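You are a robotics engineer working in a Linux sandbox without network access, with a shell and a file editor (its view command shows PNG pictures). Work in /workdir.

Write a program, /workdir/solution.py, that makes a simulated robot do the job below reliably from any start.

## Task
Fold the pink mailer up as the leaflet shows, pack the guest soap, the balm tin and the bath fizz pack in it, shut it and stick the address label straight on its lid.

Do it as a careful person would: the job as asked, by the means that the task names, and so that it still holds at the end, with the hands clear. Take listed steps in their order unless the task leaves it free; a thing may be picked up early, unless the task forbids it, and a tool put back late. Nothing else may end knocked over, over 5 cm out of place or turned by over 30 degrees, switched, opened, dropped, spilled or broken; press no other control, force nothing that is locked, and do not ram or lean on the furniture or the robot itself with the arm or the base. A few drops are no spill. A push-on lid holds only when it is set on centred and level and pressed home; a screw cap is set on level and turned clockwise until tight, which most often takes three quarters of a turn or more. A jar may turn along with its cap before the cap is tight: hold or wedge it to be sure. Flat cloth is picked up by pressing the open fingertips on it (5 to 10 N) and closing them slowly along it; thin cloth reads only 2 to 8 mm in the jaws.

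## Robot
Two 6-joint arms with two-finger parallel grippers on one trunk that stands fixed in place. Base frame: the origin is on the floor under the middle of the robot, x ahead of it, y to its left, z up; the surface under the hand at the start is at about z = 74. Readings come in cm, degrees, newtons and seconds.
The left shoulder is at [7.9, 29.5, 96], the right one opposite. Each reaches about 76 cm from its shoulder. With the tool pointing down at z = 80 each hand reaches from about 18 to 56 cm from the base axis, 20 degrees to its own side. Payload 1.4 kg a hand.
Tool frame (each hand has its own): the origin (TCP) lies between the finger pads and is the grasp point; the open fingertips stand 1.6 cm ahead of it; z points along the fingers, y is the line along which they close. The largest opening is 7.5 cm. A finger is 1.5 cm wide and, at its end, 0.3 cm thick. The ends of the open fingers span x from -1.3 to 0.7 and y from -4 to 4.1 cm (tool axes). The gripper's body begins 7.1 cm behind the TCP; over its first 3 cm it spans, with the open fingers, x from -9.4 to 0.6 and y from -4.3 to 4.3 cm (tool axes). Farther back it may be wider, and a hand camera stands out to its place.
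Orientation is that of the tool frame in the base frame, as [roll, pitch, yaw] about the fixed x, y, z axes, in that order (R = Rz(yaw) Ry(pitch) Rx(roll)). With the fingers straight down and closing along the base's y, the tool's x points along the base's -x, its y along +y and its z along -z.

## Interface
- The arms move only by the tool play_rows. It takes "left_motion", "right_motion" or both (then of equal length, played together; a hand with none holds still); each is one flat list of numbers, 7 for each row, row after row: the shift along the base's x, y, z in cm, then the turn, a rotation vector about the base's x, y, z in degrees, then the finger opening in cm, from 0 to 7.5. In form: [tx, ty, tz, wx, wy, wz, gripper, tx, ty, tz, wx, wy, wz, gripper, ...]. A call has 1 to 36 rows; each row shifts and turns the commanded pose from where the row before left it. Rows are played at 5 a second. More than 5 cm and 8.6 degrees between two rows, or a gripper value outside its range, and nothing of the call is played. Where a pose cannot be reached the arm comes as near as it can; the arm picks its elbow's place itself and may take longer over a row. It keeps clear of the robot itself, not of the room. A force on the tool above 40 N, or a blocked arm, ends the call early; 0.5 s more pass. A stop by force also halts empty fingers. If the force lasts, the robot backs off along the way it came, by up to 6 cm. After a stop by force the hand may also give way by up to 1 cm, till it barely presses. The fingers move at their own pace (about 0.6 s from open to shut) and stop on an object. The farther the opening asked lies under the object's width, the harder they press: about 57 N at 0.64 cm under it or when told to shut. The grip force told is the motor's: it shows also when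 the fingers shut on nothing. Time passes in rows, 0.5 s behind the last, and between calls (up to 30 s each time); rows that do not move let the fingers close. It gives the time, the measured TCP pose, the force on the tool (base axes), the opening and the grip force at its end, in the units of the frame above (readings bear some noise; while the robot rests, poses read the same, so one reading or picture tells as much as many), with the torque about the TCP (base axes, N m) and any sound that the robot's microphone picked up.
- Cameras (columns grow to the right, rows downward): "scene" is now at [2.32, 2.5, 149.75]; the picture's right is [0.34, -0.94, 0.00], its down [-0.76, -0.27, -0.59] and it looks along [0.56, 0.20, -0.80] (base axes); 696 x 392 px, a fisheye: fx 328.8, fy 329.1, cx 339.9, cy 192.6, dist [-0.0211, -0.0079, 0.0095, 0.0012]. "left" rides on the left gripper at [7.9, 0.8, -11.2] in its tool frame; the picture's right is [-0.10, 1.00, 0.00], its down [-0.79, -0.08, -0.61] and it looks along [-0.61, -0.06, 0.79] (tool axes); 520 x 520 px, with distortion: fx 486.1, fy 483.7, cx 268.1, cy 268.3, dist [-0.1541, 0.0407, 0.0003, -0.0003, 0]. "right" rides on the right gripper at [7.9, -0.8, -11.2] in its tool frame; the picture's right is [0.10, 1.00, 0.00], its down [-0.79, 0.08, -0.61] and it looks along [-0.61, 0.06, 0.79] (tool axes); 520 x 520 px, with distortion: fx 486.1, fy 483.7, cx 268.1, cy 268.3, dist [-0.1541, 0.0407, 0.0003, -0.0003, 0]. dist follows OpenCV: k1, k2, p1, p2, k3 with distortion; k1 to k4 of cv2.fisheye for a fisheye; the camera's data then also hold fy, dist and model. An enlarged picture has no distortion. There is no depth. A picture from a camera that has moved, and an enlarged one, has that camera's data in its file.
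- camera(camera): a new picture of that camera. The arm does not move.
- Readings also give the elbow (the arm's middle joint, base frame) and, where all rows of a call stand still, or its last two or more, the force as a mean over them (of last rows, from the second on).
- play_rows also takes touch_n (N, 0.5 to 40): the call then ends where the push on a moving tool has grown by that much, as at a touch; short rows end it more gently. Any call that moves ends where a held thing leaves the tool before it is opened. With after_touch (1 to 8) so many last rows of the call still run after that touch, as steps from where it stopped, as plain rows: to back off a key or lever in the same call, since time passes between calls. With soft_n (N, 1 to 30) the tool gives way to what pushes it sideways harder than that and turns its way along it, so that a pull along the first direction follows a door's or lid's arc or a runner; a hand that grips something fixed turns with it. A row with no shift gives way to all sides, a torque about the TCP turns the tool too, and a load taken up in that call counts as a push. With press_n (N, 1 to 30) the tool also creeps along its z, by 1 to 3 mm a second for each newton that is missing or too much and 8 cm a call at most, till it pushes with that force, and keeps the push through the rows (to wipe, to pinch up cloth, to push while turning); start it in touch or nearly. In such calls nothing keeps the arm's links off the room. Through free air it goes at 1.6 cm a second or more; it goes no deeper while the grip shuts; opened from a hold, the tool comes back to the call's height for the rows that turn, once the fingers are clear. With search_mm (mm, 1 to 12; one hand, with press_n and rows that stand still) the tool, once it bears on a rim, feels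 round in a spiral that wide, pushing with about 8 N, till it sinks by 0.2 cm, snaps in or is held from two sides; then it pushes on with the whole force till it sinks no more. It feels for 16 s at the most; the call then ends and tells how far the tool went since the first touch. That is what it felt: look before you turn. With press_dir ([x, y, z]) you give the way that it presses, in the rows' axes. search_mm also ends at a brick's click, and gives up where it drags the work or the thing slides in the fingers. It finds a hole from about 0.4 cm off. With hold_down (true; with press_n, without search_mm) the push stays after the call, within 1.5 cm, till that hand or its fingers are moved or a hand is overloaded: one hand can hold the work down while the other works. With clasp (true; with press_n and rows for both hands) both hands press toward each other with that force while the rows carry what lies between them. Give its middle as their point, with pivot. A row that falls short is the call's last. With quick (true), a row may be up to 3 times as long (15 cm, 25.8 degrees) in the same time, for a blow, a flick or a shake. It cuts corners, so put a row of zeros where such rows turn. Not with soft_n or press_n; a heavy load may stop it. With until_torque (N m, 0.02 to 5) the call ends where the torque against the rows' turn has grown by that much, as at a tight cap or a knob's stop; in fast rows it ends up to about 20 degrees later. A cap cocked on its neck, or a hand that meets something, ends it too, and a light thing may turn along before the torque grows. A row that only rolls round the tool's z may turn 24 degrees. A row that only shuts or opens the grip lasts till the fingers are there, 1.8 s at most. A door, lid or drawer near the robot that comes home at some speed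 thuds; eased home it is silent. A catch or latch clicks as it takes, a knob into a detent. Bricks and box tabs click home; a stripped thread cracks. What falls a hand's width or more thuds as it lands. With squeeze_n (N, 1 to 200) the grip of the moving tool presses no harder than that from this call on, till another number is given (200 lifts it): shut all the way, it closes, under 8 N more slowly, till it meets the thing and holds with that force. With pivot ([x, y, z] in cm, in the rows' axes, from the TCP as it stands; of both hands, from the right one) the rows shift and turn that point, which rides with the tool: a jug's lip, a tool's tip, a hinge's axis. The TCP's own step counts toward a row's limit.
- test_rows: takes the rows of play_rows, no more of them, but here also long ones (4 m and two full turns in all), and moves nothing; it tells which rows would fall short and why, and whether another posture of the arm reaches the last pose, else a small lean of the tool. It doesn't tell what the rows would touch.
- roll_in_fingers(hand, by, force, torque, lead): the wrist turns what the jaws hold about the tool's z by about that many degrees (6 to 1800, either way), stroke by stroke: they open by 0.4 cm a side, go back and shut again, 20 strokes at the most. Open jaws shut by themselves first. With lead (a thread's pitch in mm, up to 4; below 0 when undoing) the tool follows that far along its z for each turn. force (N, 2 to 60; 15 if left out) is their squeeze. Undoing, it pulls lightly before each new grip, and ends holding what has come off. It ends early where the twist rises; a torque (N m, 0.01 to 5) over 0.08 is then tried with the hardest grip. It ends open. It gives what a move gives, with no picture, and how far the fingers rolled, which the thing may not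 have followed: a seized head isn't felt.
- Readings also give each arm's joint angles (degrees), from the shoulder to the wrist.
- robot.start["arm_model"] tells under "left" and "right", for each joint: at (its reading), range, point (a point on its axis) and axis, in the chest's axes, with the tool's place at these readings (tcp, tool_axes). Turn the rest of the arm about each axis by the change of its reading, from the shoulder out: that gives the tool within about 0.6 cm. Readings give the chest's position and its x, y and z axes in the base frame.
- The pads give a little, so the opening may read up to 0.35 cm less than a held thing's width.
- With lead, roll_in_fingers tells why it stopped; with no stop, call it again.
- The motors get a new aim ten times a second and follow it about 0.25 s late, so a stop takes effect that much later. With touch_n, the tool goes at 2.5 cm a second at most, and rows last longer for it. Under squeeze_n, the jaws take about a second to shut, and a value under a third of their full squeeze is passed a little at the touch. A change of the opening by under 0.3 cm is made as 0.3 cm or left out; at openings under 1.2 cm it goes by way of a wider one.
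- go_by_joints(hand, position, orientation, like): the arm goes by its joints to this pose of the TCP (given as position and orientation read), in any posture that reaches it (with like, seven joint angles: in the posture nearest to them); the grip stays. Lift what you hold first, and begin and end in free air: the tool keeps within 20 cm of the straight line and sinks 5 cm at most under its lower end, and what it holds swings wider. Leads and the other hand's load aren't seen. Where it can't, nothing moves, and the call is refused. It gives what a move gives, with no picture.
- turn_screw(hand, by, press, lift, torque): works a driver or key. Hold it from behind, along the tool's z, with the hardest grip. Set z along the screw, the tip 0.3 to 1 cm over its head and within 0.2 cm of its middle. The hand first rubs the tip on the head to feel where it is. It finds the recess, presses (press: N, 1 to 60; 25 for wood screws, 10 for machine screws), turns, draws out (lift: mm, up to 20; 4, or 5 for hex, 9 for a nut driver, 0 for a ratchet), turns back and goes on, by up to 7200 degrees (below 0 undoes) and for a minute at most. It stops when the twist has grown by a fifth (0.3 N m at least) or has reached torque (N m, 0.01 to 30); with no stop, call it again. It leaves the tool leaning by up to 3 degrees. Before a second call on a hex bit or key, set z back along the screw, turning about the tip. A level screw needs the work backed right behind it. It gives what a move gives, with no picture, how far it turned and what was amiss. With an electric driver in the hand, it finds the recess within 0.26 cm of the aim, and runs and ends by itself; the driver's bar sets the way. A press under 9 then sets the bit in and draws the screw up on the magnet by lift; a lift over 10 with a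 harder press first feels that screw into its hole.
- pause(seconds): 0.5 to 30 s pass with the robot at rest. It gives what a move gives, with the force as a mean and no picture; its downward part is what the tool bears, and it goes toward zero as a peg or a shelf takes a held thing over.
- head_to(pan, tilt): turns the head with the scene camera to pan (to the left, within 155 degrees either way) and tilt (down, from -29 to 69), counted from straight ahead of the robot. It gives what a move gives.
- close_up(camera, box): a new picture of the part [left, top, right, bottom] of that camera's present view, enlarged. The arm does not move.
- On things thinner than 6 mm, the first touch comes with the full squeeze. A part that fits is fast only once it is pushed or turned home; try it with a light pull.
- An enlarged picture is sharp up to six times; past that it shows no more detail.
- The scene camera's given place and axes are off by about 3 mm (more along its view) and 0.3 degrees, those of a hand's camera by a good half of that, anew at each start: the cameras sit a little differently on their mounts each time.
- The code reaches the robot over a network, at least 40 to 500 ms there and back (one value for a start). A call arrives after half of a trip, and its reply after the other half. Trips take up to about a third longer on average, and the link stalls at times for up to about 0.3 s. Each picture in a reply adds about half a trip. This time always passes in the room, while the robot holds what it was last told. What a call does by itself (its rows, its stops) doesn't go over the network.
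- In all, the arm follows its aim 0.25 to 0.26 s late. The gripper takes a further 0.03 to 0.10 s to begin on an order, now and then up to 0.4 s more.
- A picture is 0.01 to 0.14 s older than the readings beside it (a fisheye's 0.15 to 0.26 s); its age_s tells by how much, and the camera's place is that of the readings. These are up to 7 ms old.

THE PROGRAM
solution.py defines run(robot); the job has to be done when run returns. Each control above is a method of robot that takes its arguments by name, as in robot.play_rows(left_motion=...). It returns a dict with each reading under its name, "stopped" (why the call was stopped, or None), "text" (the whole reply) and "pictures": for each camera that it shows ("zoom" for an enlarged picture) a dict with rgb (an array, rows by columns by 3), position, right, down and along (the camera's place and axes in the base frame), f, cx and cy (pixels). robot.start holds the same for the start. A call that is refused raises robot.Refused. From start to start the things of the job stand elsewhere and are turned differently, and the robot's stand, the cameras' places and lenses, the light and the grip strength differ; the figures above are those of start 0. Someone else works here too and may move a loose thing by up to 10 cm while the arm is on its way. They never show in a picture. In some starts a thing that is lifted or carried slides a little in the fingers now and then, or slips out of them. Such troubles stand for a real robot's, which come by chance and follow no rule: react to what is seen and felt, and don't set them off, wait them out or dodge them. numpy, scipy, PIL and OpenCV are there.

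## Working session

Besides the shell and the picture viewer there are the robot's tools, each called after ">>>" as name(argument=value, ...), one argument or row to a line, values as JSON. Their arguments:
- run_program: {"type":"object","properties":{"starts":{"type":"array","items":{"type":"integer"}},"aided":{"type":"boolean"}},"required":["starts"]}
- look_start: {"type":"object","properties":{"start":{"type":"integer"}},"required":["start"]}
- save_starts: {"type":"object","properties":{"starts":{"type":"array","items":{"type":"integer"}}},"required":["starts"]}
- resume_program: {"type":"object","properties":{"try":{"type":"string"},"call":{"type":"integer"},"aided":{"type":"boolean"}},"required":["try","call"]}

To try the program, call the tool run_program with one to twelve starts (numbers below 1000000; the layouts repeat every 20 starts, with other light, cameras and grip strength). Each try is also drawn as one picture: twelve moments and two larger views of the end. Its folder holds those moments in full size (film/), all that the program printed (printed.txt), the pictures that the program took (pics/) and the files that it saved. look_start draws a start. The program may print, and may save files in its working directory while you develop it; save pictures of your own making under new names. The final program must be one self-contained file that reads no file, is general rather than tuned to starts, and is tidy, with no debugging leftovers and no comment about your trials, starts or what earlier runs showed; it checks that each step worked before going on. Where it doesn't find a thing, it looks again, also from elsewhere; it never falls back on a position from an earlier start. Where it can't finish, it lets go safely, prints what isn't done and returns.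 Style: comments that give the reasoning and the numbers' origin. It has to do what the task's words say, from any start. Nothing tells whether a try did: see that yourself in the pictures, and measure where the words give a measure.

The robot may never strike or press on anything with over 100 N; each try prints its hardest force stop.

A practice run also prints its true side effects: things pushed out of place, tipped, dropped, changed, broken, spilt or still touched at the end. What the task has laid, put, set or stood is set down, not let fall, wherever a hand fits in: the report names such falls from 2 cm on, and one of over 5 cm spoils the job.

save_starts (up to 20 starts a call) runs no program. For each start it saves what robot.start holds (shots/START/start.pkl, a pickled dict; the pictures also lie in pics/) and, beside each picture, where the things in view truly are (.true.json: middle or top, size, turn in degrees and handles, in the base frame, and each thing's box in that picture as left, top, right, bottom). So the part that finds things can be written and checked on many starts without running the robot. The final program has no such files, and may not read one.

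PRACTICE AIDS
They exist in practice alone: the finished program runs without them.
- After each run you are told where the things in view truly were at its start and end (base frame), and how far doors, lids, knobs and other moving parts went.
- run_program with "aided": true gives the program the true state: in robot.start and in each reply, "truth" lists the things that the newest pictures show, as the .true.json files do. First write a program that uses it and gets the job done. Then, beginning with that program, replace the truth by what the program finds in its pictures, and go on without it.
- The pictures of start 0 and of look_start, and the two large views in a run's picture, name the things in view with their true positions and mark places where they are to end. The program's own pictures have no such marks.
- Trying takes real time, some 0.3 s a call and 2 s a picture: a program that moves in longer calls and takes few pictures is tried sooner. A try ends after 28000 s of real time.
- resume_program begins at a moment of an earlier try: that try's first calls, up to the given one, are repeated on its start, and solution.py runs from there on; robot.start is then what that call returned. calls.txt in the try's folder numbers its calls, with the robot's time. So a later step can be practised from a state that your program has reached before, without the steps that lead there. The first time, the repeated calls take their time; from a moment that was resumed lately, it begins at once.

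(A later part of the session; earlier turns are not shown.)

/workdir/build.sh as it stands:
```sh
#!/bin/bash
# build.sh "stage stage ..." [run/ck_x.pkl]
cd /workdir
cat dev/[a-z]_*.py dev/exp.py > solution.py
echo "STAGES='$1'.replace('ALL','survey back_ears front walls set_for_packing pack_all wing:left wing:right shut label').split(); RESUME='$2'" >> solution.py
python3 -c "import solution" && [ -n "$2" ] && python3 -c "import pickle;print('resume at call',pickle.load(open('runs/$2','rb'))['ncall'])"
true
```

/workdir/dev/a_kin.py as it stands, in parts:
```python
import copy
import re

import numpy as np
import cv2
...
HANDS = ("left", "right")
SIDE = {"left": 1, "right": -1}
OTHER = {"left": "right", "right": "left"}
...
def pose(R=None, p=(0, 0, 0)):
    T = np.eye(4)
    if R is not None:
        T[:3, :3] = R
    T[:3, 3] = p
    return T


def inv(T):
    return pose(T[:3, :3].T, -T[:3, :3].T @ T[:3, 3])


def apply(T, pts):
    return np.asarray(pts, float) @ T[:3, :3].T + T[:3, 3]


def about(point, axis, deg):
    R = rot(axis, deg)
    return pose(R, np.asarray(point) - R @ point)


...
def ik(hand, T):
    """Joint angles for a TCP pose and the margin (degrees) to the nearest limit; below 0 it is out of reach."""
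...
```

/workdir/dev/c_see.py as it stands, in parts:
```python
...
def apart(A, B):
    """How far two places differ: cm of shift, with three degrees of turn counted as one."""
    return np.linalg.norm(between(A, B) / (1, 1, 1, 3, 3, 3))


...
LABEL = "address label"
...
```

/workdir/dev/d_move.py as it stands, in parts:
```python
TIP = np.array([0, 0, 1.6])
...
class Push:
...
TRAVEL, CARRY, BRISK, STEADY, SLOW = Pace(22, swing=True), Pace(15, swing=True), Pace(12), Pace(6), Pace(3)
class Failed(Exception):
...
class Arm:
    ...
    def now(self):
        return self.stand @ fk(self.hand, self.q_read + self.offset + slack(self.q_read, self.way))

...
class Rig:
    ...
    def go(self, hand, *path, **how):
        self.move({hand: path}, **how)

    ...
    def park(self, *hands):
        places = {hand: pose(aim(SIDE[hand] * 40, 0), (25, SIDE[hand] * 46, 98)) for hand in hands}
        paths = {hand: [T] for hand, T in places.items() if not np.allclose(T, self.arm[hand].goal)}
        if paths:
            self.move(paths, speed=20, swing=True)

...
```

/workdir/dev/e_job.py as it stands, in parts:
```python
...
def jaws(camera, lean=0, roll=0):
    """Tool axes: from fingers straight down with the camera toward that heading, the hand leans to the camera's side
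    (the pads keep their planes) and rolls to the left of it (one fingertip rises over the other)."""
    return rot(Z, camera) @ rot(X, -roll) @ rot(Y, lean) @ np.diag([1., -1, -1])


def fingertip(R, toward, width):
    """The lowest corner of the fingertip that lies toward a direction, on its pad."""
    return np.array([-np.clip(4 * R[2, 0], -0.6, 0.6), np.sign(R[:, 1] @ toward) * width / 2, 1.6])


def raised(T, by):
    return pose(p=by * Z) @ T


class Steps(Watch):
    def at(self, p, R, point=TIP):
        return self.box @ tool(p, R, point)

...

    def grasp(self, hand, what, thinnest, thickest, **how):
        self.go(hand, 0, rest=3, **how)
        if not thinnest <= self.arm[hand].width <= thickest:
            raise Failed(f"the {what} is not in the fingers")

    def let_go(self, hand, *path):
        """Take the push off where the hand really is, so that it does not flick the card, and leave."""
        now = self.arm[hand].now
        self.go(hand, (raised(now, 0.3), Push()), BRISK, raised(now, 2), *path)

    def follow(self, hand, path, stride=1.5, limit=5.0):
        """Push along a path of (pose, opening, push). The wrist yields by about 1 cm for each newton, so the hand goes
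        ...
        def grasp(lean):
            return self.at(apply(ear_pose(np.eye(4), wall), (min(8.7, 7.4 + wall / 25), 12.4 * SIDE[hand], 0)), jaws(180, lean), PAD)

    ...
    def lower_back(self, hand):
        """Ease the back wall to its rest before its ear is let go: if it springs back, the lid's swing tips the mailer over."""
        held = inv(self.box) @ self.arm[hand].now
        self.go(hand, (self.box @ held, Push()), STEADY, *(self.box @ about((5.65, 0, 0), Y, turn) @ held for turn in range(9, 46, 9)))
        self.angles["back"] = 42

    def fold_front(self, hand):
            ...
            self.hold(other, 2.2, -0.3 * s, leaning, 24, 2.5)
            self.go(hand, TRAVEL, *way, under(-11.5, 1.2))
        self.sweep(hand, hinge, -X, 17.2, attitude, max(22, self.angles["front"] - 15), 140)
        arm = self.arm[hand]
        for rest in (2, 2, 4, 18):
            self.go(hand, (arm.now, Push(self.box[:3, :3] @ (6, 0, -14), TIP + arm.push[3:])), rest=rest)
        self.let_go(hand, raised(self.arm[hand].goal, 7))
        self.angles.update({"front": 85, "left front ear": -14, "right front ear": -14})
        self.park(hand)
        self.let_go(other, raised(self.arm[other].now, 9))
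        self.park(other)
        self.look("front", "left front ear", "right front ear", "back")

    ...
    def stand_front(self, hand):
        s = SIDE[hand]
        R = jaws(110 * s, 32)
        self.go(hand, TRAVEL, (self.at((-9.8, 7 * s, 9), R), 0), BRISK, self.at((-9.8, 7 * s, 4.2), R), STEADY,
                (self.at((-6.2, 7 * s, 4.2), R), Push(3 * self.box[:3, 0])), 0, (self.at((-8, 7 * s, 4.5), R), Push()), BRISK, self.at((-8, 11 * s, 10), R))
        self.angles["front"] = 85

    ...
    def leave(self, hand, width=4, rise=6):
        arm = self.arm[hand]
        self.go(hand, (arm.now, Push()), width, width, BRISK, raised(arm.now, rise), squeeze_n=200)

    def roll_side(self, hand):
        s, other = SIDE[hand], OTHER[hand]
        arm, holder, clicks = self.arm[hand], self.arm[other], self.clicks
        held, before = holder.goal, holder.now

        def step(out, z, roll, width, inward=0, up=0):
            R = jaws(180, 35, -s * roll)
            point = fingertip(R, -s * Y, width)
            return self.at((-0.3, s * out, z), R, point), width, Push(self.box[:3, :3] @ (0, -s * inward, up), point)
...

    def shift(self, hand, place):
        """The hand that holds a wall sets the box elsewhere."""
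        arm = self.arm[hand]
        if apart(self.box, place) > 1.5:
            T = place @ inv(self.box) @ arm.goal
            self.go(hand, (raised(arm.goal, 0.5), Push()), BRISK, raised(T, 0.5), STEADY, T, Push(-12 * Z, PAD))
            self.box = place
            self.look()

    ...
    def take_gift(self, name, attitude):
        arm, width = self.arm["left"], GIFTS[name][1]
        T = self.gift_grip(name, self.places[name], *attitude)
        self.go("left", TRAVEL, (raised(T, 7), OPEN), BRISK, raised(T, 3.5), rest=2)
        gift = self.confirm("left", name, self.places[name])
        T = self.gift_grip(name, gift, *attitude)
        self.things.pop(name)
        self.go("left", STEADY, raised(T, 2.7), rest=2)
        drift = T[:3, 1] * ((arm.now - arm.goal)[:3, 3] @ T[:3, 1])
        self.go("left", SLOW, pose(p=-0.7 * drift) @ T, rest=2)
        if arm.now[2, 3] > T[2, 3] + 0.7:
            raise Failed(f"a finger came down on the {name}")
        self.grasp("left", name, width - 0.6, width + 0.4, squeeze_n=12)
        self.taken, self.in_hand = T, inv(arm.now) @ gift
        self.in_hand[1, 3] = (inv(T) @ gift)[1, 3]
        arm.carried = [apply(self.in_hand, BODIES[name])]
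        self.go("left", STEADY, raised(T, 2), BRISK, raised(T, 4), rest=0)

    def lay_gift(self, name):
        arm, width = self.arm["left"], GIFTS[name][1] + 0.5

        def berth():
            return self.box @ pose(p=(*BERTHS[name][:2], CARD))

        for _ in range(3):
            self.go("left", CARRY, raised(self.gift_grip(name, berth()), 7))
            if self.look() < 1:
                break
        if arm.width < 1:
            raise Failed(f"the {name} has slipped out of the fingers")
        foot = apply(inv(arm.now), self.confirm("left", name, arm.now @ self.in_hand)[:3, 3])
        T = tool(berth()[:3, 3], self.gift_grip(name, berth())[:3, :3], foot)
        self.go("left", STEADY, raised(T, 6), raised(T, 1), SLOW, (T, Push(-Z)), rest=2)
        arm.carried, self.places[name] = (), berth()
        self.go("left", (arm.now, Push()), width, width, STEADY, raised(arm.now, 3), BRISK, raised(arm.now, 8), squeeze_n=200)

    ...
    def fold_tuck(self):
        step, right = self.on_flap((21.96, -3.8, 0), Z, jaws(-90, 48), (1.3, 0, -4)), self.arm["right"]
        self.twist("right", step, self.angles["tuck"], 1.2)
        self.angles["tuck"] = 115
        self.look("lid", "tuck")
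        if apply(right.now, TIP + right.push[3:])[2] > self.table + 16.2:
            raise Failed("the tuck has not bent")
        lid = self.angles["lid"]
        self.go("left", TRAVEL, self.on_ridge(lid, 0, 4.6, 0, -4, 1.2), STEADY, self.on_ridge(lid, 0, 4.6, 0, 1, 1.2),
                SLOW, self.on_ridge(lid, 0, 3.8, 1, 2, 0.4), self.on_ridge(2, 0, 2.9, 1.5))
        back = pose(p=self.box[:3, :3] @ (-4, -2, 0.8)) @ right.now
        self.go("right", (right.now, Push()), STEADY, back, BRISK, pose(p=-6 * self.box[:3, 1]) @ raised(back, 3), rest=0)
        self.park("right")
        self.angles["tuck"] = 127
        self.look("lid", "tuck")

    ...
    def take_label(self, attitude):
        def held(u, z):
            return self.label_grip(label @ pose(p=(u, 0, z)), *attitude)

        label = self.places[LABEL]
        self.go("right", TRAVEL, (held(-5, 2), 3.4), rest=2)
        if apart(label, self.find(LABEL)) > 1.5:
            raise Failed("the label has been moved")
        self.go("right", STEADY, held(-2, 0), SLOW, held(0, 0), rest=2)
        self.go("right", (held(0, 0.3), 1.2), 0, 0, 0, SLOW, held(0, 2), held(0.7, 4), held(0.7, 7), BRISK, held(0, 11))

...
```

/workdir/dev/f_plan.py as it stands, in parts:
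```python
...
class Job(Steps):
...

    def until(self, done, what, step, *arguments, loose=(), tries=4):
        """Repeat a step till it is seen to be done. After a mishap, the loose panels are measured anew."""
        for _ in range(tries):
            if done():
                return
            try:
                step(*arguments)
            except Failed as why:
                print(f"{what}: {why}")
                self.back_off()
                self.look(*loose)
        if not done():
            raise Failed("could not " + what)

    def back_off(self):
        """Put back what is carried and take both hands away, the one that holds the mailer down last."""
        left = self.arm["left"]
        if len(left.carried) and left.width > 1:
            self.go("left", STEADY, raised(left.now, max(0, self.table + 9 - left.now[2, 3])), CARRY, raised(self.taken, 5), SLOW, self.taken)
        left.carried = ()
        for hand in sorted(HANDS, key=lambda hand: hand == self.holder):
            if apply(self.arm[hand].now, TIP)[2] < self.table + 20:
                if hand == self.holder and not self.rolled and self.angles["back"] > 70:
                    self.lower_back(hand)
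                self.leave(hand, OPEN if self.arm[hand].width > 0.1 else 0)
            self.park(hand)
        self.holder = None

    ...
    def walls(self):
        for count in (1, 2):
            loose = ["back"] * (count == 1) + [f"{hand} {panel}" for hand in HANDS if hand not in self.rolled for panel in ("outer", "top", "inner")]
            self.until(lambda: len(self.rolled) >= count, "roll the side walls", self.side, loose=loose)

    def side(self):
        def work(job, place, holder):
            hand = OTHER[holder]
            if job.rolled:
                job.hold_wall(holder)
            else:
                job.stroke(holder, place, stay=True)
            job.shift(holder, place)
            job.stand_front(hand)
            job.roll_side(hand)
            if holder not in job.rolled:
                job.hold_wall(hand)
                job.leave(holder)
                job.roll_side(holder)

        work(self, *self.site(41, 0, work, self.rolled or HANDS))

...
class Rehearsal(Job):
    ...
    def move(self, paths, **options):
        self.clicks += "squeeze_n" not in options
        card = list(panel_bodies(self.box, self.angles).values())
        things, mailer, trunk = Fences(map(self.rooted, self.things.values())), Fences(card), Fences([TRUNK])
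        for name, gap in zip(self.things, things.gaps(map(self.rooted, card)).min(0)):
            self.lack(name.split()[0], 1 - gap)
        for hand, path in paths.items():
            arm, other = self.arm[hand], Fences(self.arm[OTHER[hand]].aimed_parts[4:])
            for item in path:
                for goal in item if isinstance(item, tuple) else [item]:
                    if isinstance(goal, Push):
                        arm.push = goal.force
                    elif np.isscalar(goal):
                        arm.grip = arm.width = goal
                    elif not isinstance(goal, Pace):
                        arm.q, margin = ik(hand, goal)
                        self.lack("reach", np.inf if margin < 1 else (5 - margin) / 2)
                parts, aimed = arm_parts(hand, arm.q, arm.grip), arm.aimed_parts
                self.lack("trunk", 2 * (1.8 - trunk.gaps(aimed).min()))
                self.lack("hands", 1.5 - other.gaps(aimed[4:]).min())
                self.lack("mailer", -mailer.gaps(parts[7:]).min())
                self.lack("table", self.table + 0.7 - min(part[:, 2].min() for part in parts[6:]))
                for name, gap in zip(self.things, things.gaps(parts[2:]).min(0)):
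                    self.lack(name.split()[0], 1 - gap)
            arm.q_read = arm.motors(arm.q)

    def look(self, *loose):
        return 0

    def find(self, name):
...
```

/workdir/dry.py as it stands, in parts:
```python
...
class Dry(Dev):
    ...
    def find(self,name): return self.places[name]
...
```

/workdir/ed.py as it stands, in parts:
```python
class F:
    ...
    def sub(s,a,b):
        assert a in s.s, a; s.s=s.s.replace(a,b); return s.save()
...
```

```bash
cd /workdir && cat ed.py && cat > /tmp/e.py <<'E'
from ed import F
f=F('e_')
f.sub('''        if not thinnest <= self.arm[hand].width <= thickest:
            raise Failed(f"the {what} is not in the fingers")
''','''        self.expect(thinnest <= self.arm[hand].width <= thickest, f"the {what} is not in the fingers")
''')
f.sub('''    def at(self, p, R''','''    def expect(self, condition, complaint):
        if not condition:
            raise Failed(complaint)

    def at(self, p, R''')
f.sub('''        self.go(hand, (self.box @ held, Push()), STEADY, *(self.box @ about((5.65, 0, 0), Y, turn) @ held for turn in range(9, 46, 9)))
''','''        way = (self.box @ pose(p=-turn / 15 * X) @ about((5.65, 0, 0), Y, turn) @ held for turn in range(9, 46, 9))
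        self.go(hand, (self.box @ held, Push()), STEADY, *(T for T in way if ik(hand, T)[1] > 2))
        self.box = self.box @ pose(p=-3 * X)
''')
s=open('dev/e_job.py').read()
a,b=s.index('    def roll_side'),s.index('    def shift(')
new='''    def astride(self, hand, out, z, roll, width, inward=0, up=0):
        """The hand astride its side wall: the inner fingertip's place, the outward roll, the opening and the push."""
        s = SIDE[hand]
        R = jaws(180, 35, -s * roll)
        point = fingertip(R, -s * Y, width)
        return self.at((-0.3, s * out, z), R, point), width, Push(self.box[:3, :3] @ (0, -s * inward, up), point)

    def roll_over(self, hand):
        s, other, step = SIDE[hand], OTHER[hand], partial(self.astride, hand)
        holder = self.arm[other]
        held, before, flat = holder.goal, holder.now, self.angles[hand + " outer"] < 25
        self.angles.update(zip(side_panels(hand), (49, 51, 61)))
        if flat:
            self.go(hand, TRAVEL, step(21.5, 8, 15, 0), BRISK, step(22, 2.5, 25, 0))
            self.go(other, self.box @ about((0, -9 * s, 0), X, 8 * s) @ inv(self.box) @ held)
            self.go(hand, step(20.5, 1.7, 28, 0), step(18.3, 1.7, 28, 0))
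            self.move({other: [held], hand: [step(18, 1.7, 28, 0, 1.5, 0.5)]})
            self.box = pose(p=(holder.now - before)[:3, 3] * (1, 1, 0)) @ self.box
            marks = [(17.6, 1.9, 28, 0, 1, 1.2), (15.5, 4.2, 28, 0, 1.3, 1.1), (12.5, 6.8, 25, 2, 1.4, 0.4), (9.6, 7.8, 22, 4, 2.5, -0.3), (7.2, 8, 20, 5, 3, -1.5),
                     (5.4, 7.2, 18, 5.2, 2.2, -2.6)]
        else:
            self.go(hand, TRAVEL, step(13, 12, 25, 5), BRISK, step(12, 5.8, 35, 5))
            marks = [(11, 5.8, 35, 5, 1, 0), (7.3, 6.4, 30, 5, 2, 0), (5, 6.2, 22, 5, 2.5, -1)]
        marks = np.array(marks + [(4.7, 5.7, 15, 5, 1.2, -3.2), (4.7, 4, 12, 4.5, 0.3, -3.5), (5.4, 2.6, 7, 3.7, -0.3, -3.5), (6.2, 1.8, 1, 2.9, -0.8, -3.3)])
        self.follow(hand, [step(*(a + t * (b - a))) for a, b in zip(marks, marks[1:]) for t in np.linspace(0.125, 1, 8)], stride=2.5, limit=2)

    def seat_tabs(self, hand):
        """The slots have only 1 mm of play, so the pads drag the tabs down while the jaws sweep them over it. Then a fingertip presses them home."""
        s, arm, step, clicks = SIDE[hand], self.arm[hand], partial(self.astride, hand), self.clicks
        self.go(hand, step(7, 1.8, 0, 2), SLOW, step(8.5, 1.9, 0, 0), rest=6, squeeze_n=12)
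        self.go(hand, SLOW, step(8.5, 1.6, 0, 0, 0, -9), step(8.5, 1, 0, 0, 0, -18), rest=2)
        self.grasp(hand, "side wall", 0.5, 1.3, squeeze_n=200, rest=6)
        middle, R = apply(inv(self.box) @ arm.now, TIP)[1], jaws(180, 16)
        self.leave(hand, 2.5, 6)
        self.angles.update(zip(side_panels(hand), (90, 80, 100)))
        point = fingertip(R, X, 0)
        ridge = self.at((-3.9, middle - 0.3 * s, 5.6), R, point)
        if self.clicks < clicks + 2:
            self.go(hand, BRISK, (raised(ridge, 1.8), 0), 0, 0, SLOW, raised(ridge, 0.7), rest=2)
            aside = self.box[:3, 1] * ((arm.goal - arm.now)[:3, 3] @ self.box[:3, 1])
            for force in (8, 16, 24, 31):
                if self.clicks < clicks + 2:
                    self.go(hand, SLOW, (arm.now if force > 8 else pose(p=0.7 * aside) @ ridge, Push(-force * Z, point)), rest=2)
            self.let_go(hand)
        self.park(hand)
        self.expect(self.clicks > clicks, "the tabs did not click")

    def roll_side(self, hand):
        if self.angles[hand + " outer"] < 72:
            self.stand_front(hand)
            self.roll_over(hand)
        else:
            self.go(hand, TRAVEL, self.astride(hand, 6.5, 8, 0, 4), STEADY, self.astride(hand, 6.5, 1.8, 0, 4), rest=0)
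        self.seat_tabs(hand)
        self.rolled += (hand,)
        self.look()

'''
s=s[:a]+new+s[b:]
open('dev/e_job.py','w').write(s)
f=F('e_')
f.sub('thickest, **how):\n        self.go(hand, 0, rest=3, **how)','thickest, rest=3, **how):\n        self.go(hand, 0, rest=rest, **how)')
f.sub('''            self.stand_front(hand)
            self.roll_over''','''            if not self.rolled:
                self.stand_front(hand)
            self.roll_over''')
f.sub('''        if arm.now[2, 3] > T[2, 3] + 0.7:
            raise Failed(f"a finger came down on the {name}")
''','''        self.expect(arm.now[2, 3] < T[2, 3] + 0.7, f"a finger came down on the {name}")
''')
f.sub('''        if arm.width < 1:
            raise Failed(f"the {name} has slipped out of the fingers")
''','''        self.expect(arm.width > 1, f"the {name} has slipped out of the fingers")
''')
f.sub('''        if apply(right.now, TIP + right.push[3:])[2] > self.table + 16.2:
            raise Failed("the tuck has not bent")
''','''        self.expect(apply(right.now, TIP + right.push[3:])[2] < self.table + 16.2, "the tuck has not bent")
''')
f.sub('''        if apart(label, self.find(LABEL)) > 1.5:
            raise Failed("the label has been moved")
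''','''        self.expect(apart(label, self.find(LABEL)) < 1.5, "the label has been moved")
''')
f.sub('''def raised(T, by):''','''def side_panels(hand):
    return hand + " outer", hand + " top", hand + " inner"


def raised(T, by):''')
F('a_').sub('import re\n','import re\nfrom functools import partial\n')
f=F('f_')
f.sub('''        self.clicks += "squeeze_n" not in options\n''','')
f.sub('''    def look(self, *loose):
        return 0
''','''    def expect(self, condition, complaint):
        pass

    def look(self, *loose):
        return 0
''')
f.sub('loose=(), tries=4):','loose=(), hands=HANDS, tries=4):').sub('self.back_off()','self.back_off(hands)').sub('def back_off(self):','def back_off(self, hands):')
f.sub('sorted(HANDS, key=lambda hand: hand == self.holder)','sorted(hands, key=lambda hand: hand == self.holder)')
f.sub('not self.rolled and self.angles["back"] > 70','self.angles["back"] > 70 > max(self.angles["left outer"], self.angles["right outer"])')
f.sub('''            self.park(hand)
        self.holder = None
''','''            self.park(hand)
''')
f.sub('''[f"{hand} {panel}" for hand in HANDS if hand not in self.rolled for panel in ("outer", "top", "inner")]''','''[panel for hand in HANDS if hand not in self.rolled for panel in side_panels(hand)]''')
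f.sub('self.side, loose=loose)','self.side, loose=loose, tries=3)')
f.sub('''            job.stand_front(hand)
            job.roll_side(hand)
''','''            roll(job, hand)
''').sub('job.roll_side(holder)','roll(job, holder)')
f.sub('''    def side(self):
''','''    def side(self):
        def roll(job, hand):
            job.until(lambda: hand in job.rolled, f"roll the {hand} wall", job.roll_side, hand, loose=side_panels(hand), hands=[hand])

''')
f.sub('self.rolled or HANDS))','self.rolled or [hand for hand in HANDS if self.angles[hand + " outer"] < 25]))')
E
python3 /tmp/e.py 2>&1 || (cd /workdir && PYTHONPATH=. python3 /tmp/e.py); for s in 0 1 15; do cp runs/104_start$s/ck_survey.pkl shots/$s/survey.pkl; done; time python3 dry.py ALL 11
```

```text
class F:
    def __init__(s,p): s.p=p if '/' in p or p.endswith('.py') else __import__('glob').glob(f'/workdir/dev/{p}*.py')[0]; s.s=open(s.p).read()
    def cut(s,a,b,new):
        i=s.s.index(a); k=s.s.index(b,i+1) if b else len(s.s); s.s=s.s[:i]+new+s.s[k:]; return s.save()
    def sub(s,a,b):
        assert a in s.s, a; s.s=s.s.replace(a,b); return s.save()
    def save(s): open(s.p,'w').write(s.s); return s
   best pack_all 0.9 (0, 0, 0) {'mailer': 0.6}
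   best wing:right 1.7 (48.0, 1.0, 0, None) {}
11 survey t=3 
   back_ears t=82 
   front t=229 hands=2.0[5, 4]@98 cmd trunk=2.4[6]@56 trunk=2.8[4]@56 card=-1.8[2, 14]@86
   walls t=318 hands=0.8[11, 11]@143 cmd hands=1.2[11, 11]@120 cmd trunk=3.2[9]@122 card=-3.3[2, 7]@147
   set_for_packing t=324 card=-0.5[2, 13]@149
   pack_all t=399 card=-0.7[9, 10]@160 stuff=0.5[0, 3]@153
   wing:left t=446 cmd trunk=1.5[9]@181 card=-1.3[3, 10]@192
   wing:right t=498 cmd trunk=1.5[9]@200 card=-2.7[6, 10]@201
   shut t=550 card=-0.5[2, 3]@222 joint=6.7[3]@223
   label t=599 cmd hands=0.3[3, 0]@236 card=-1.1[3, 1]@230 joint=5.7[5]@229
real	0m22.189s
user	0m22.302s
sys	0m0.060s
```

```bash
cd /workdir && ./build.sh "calibrate x_v ALL"
```

```text
(no output)
```

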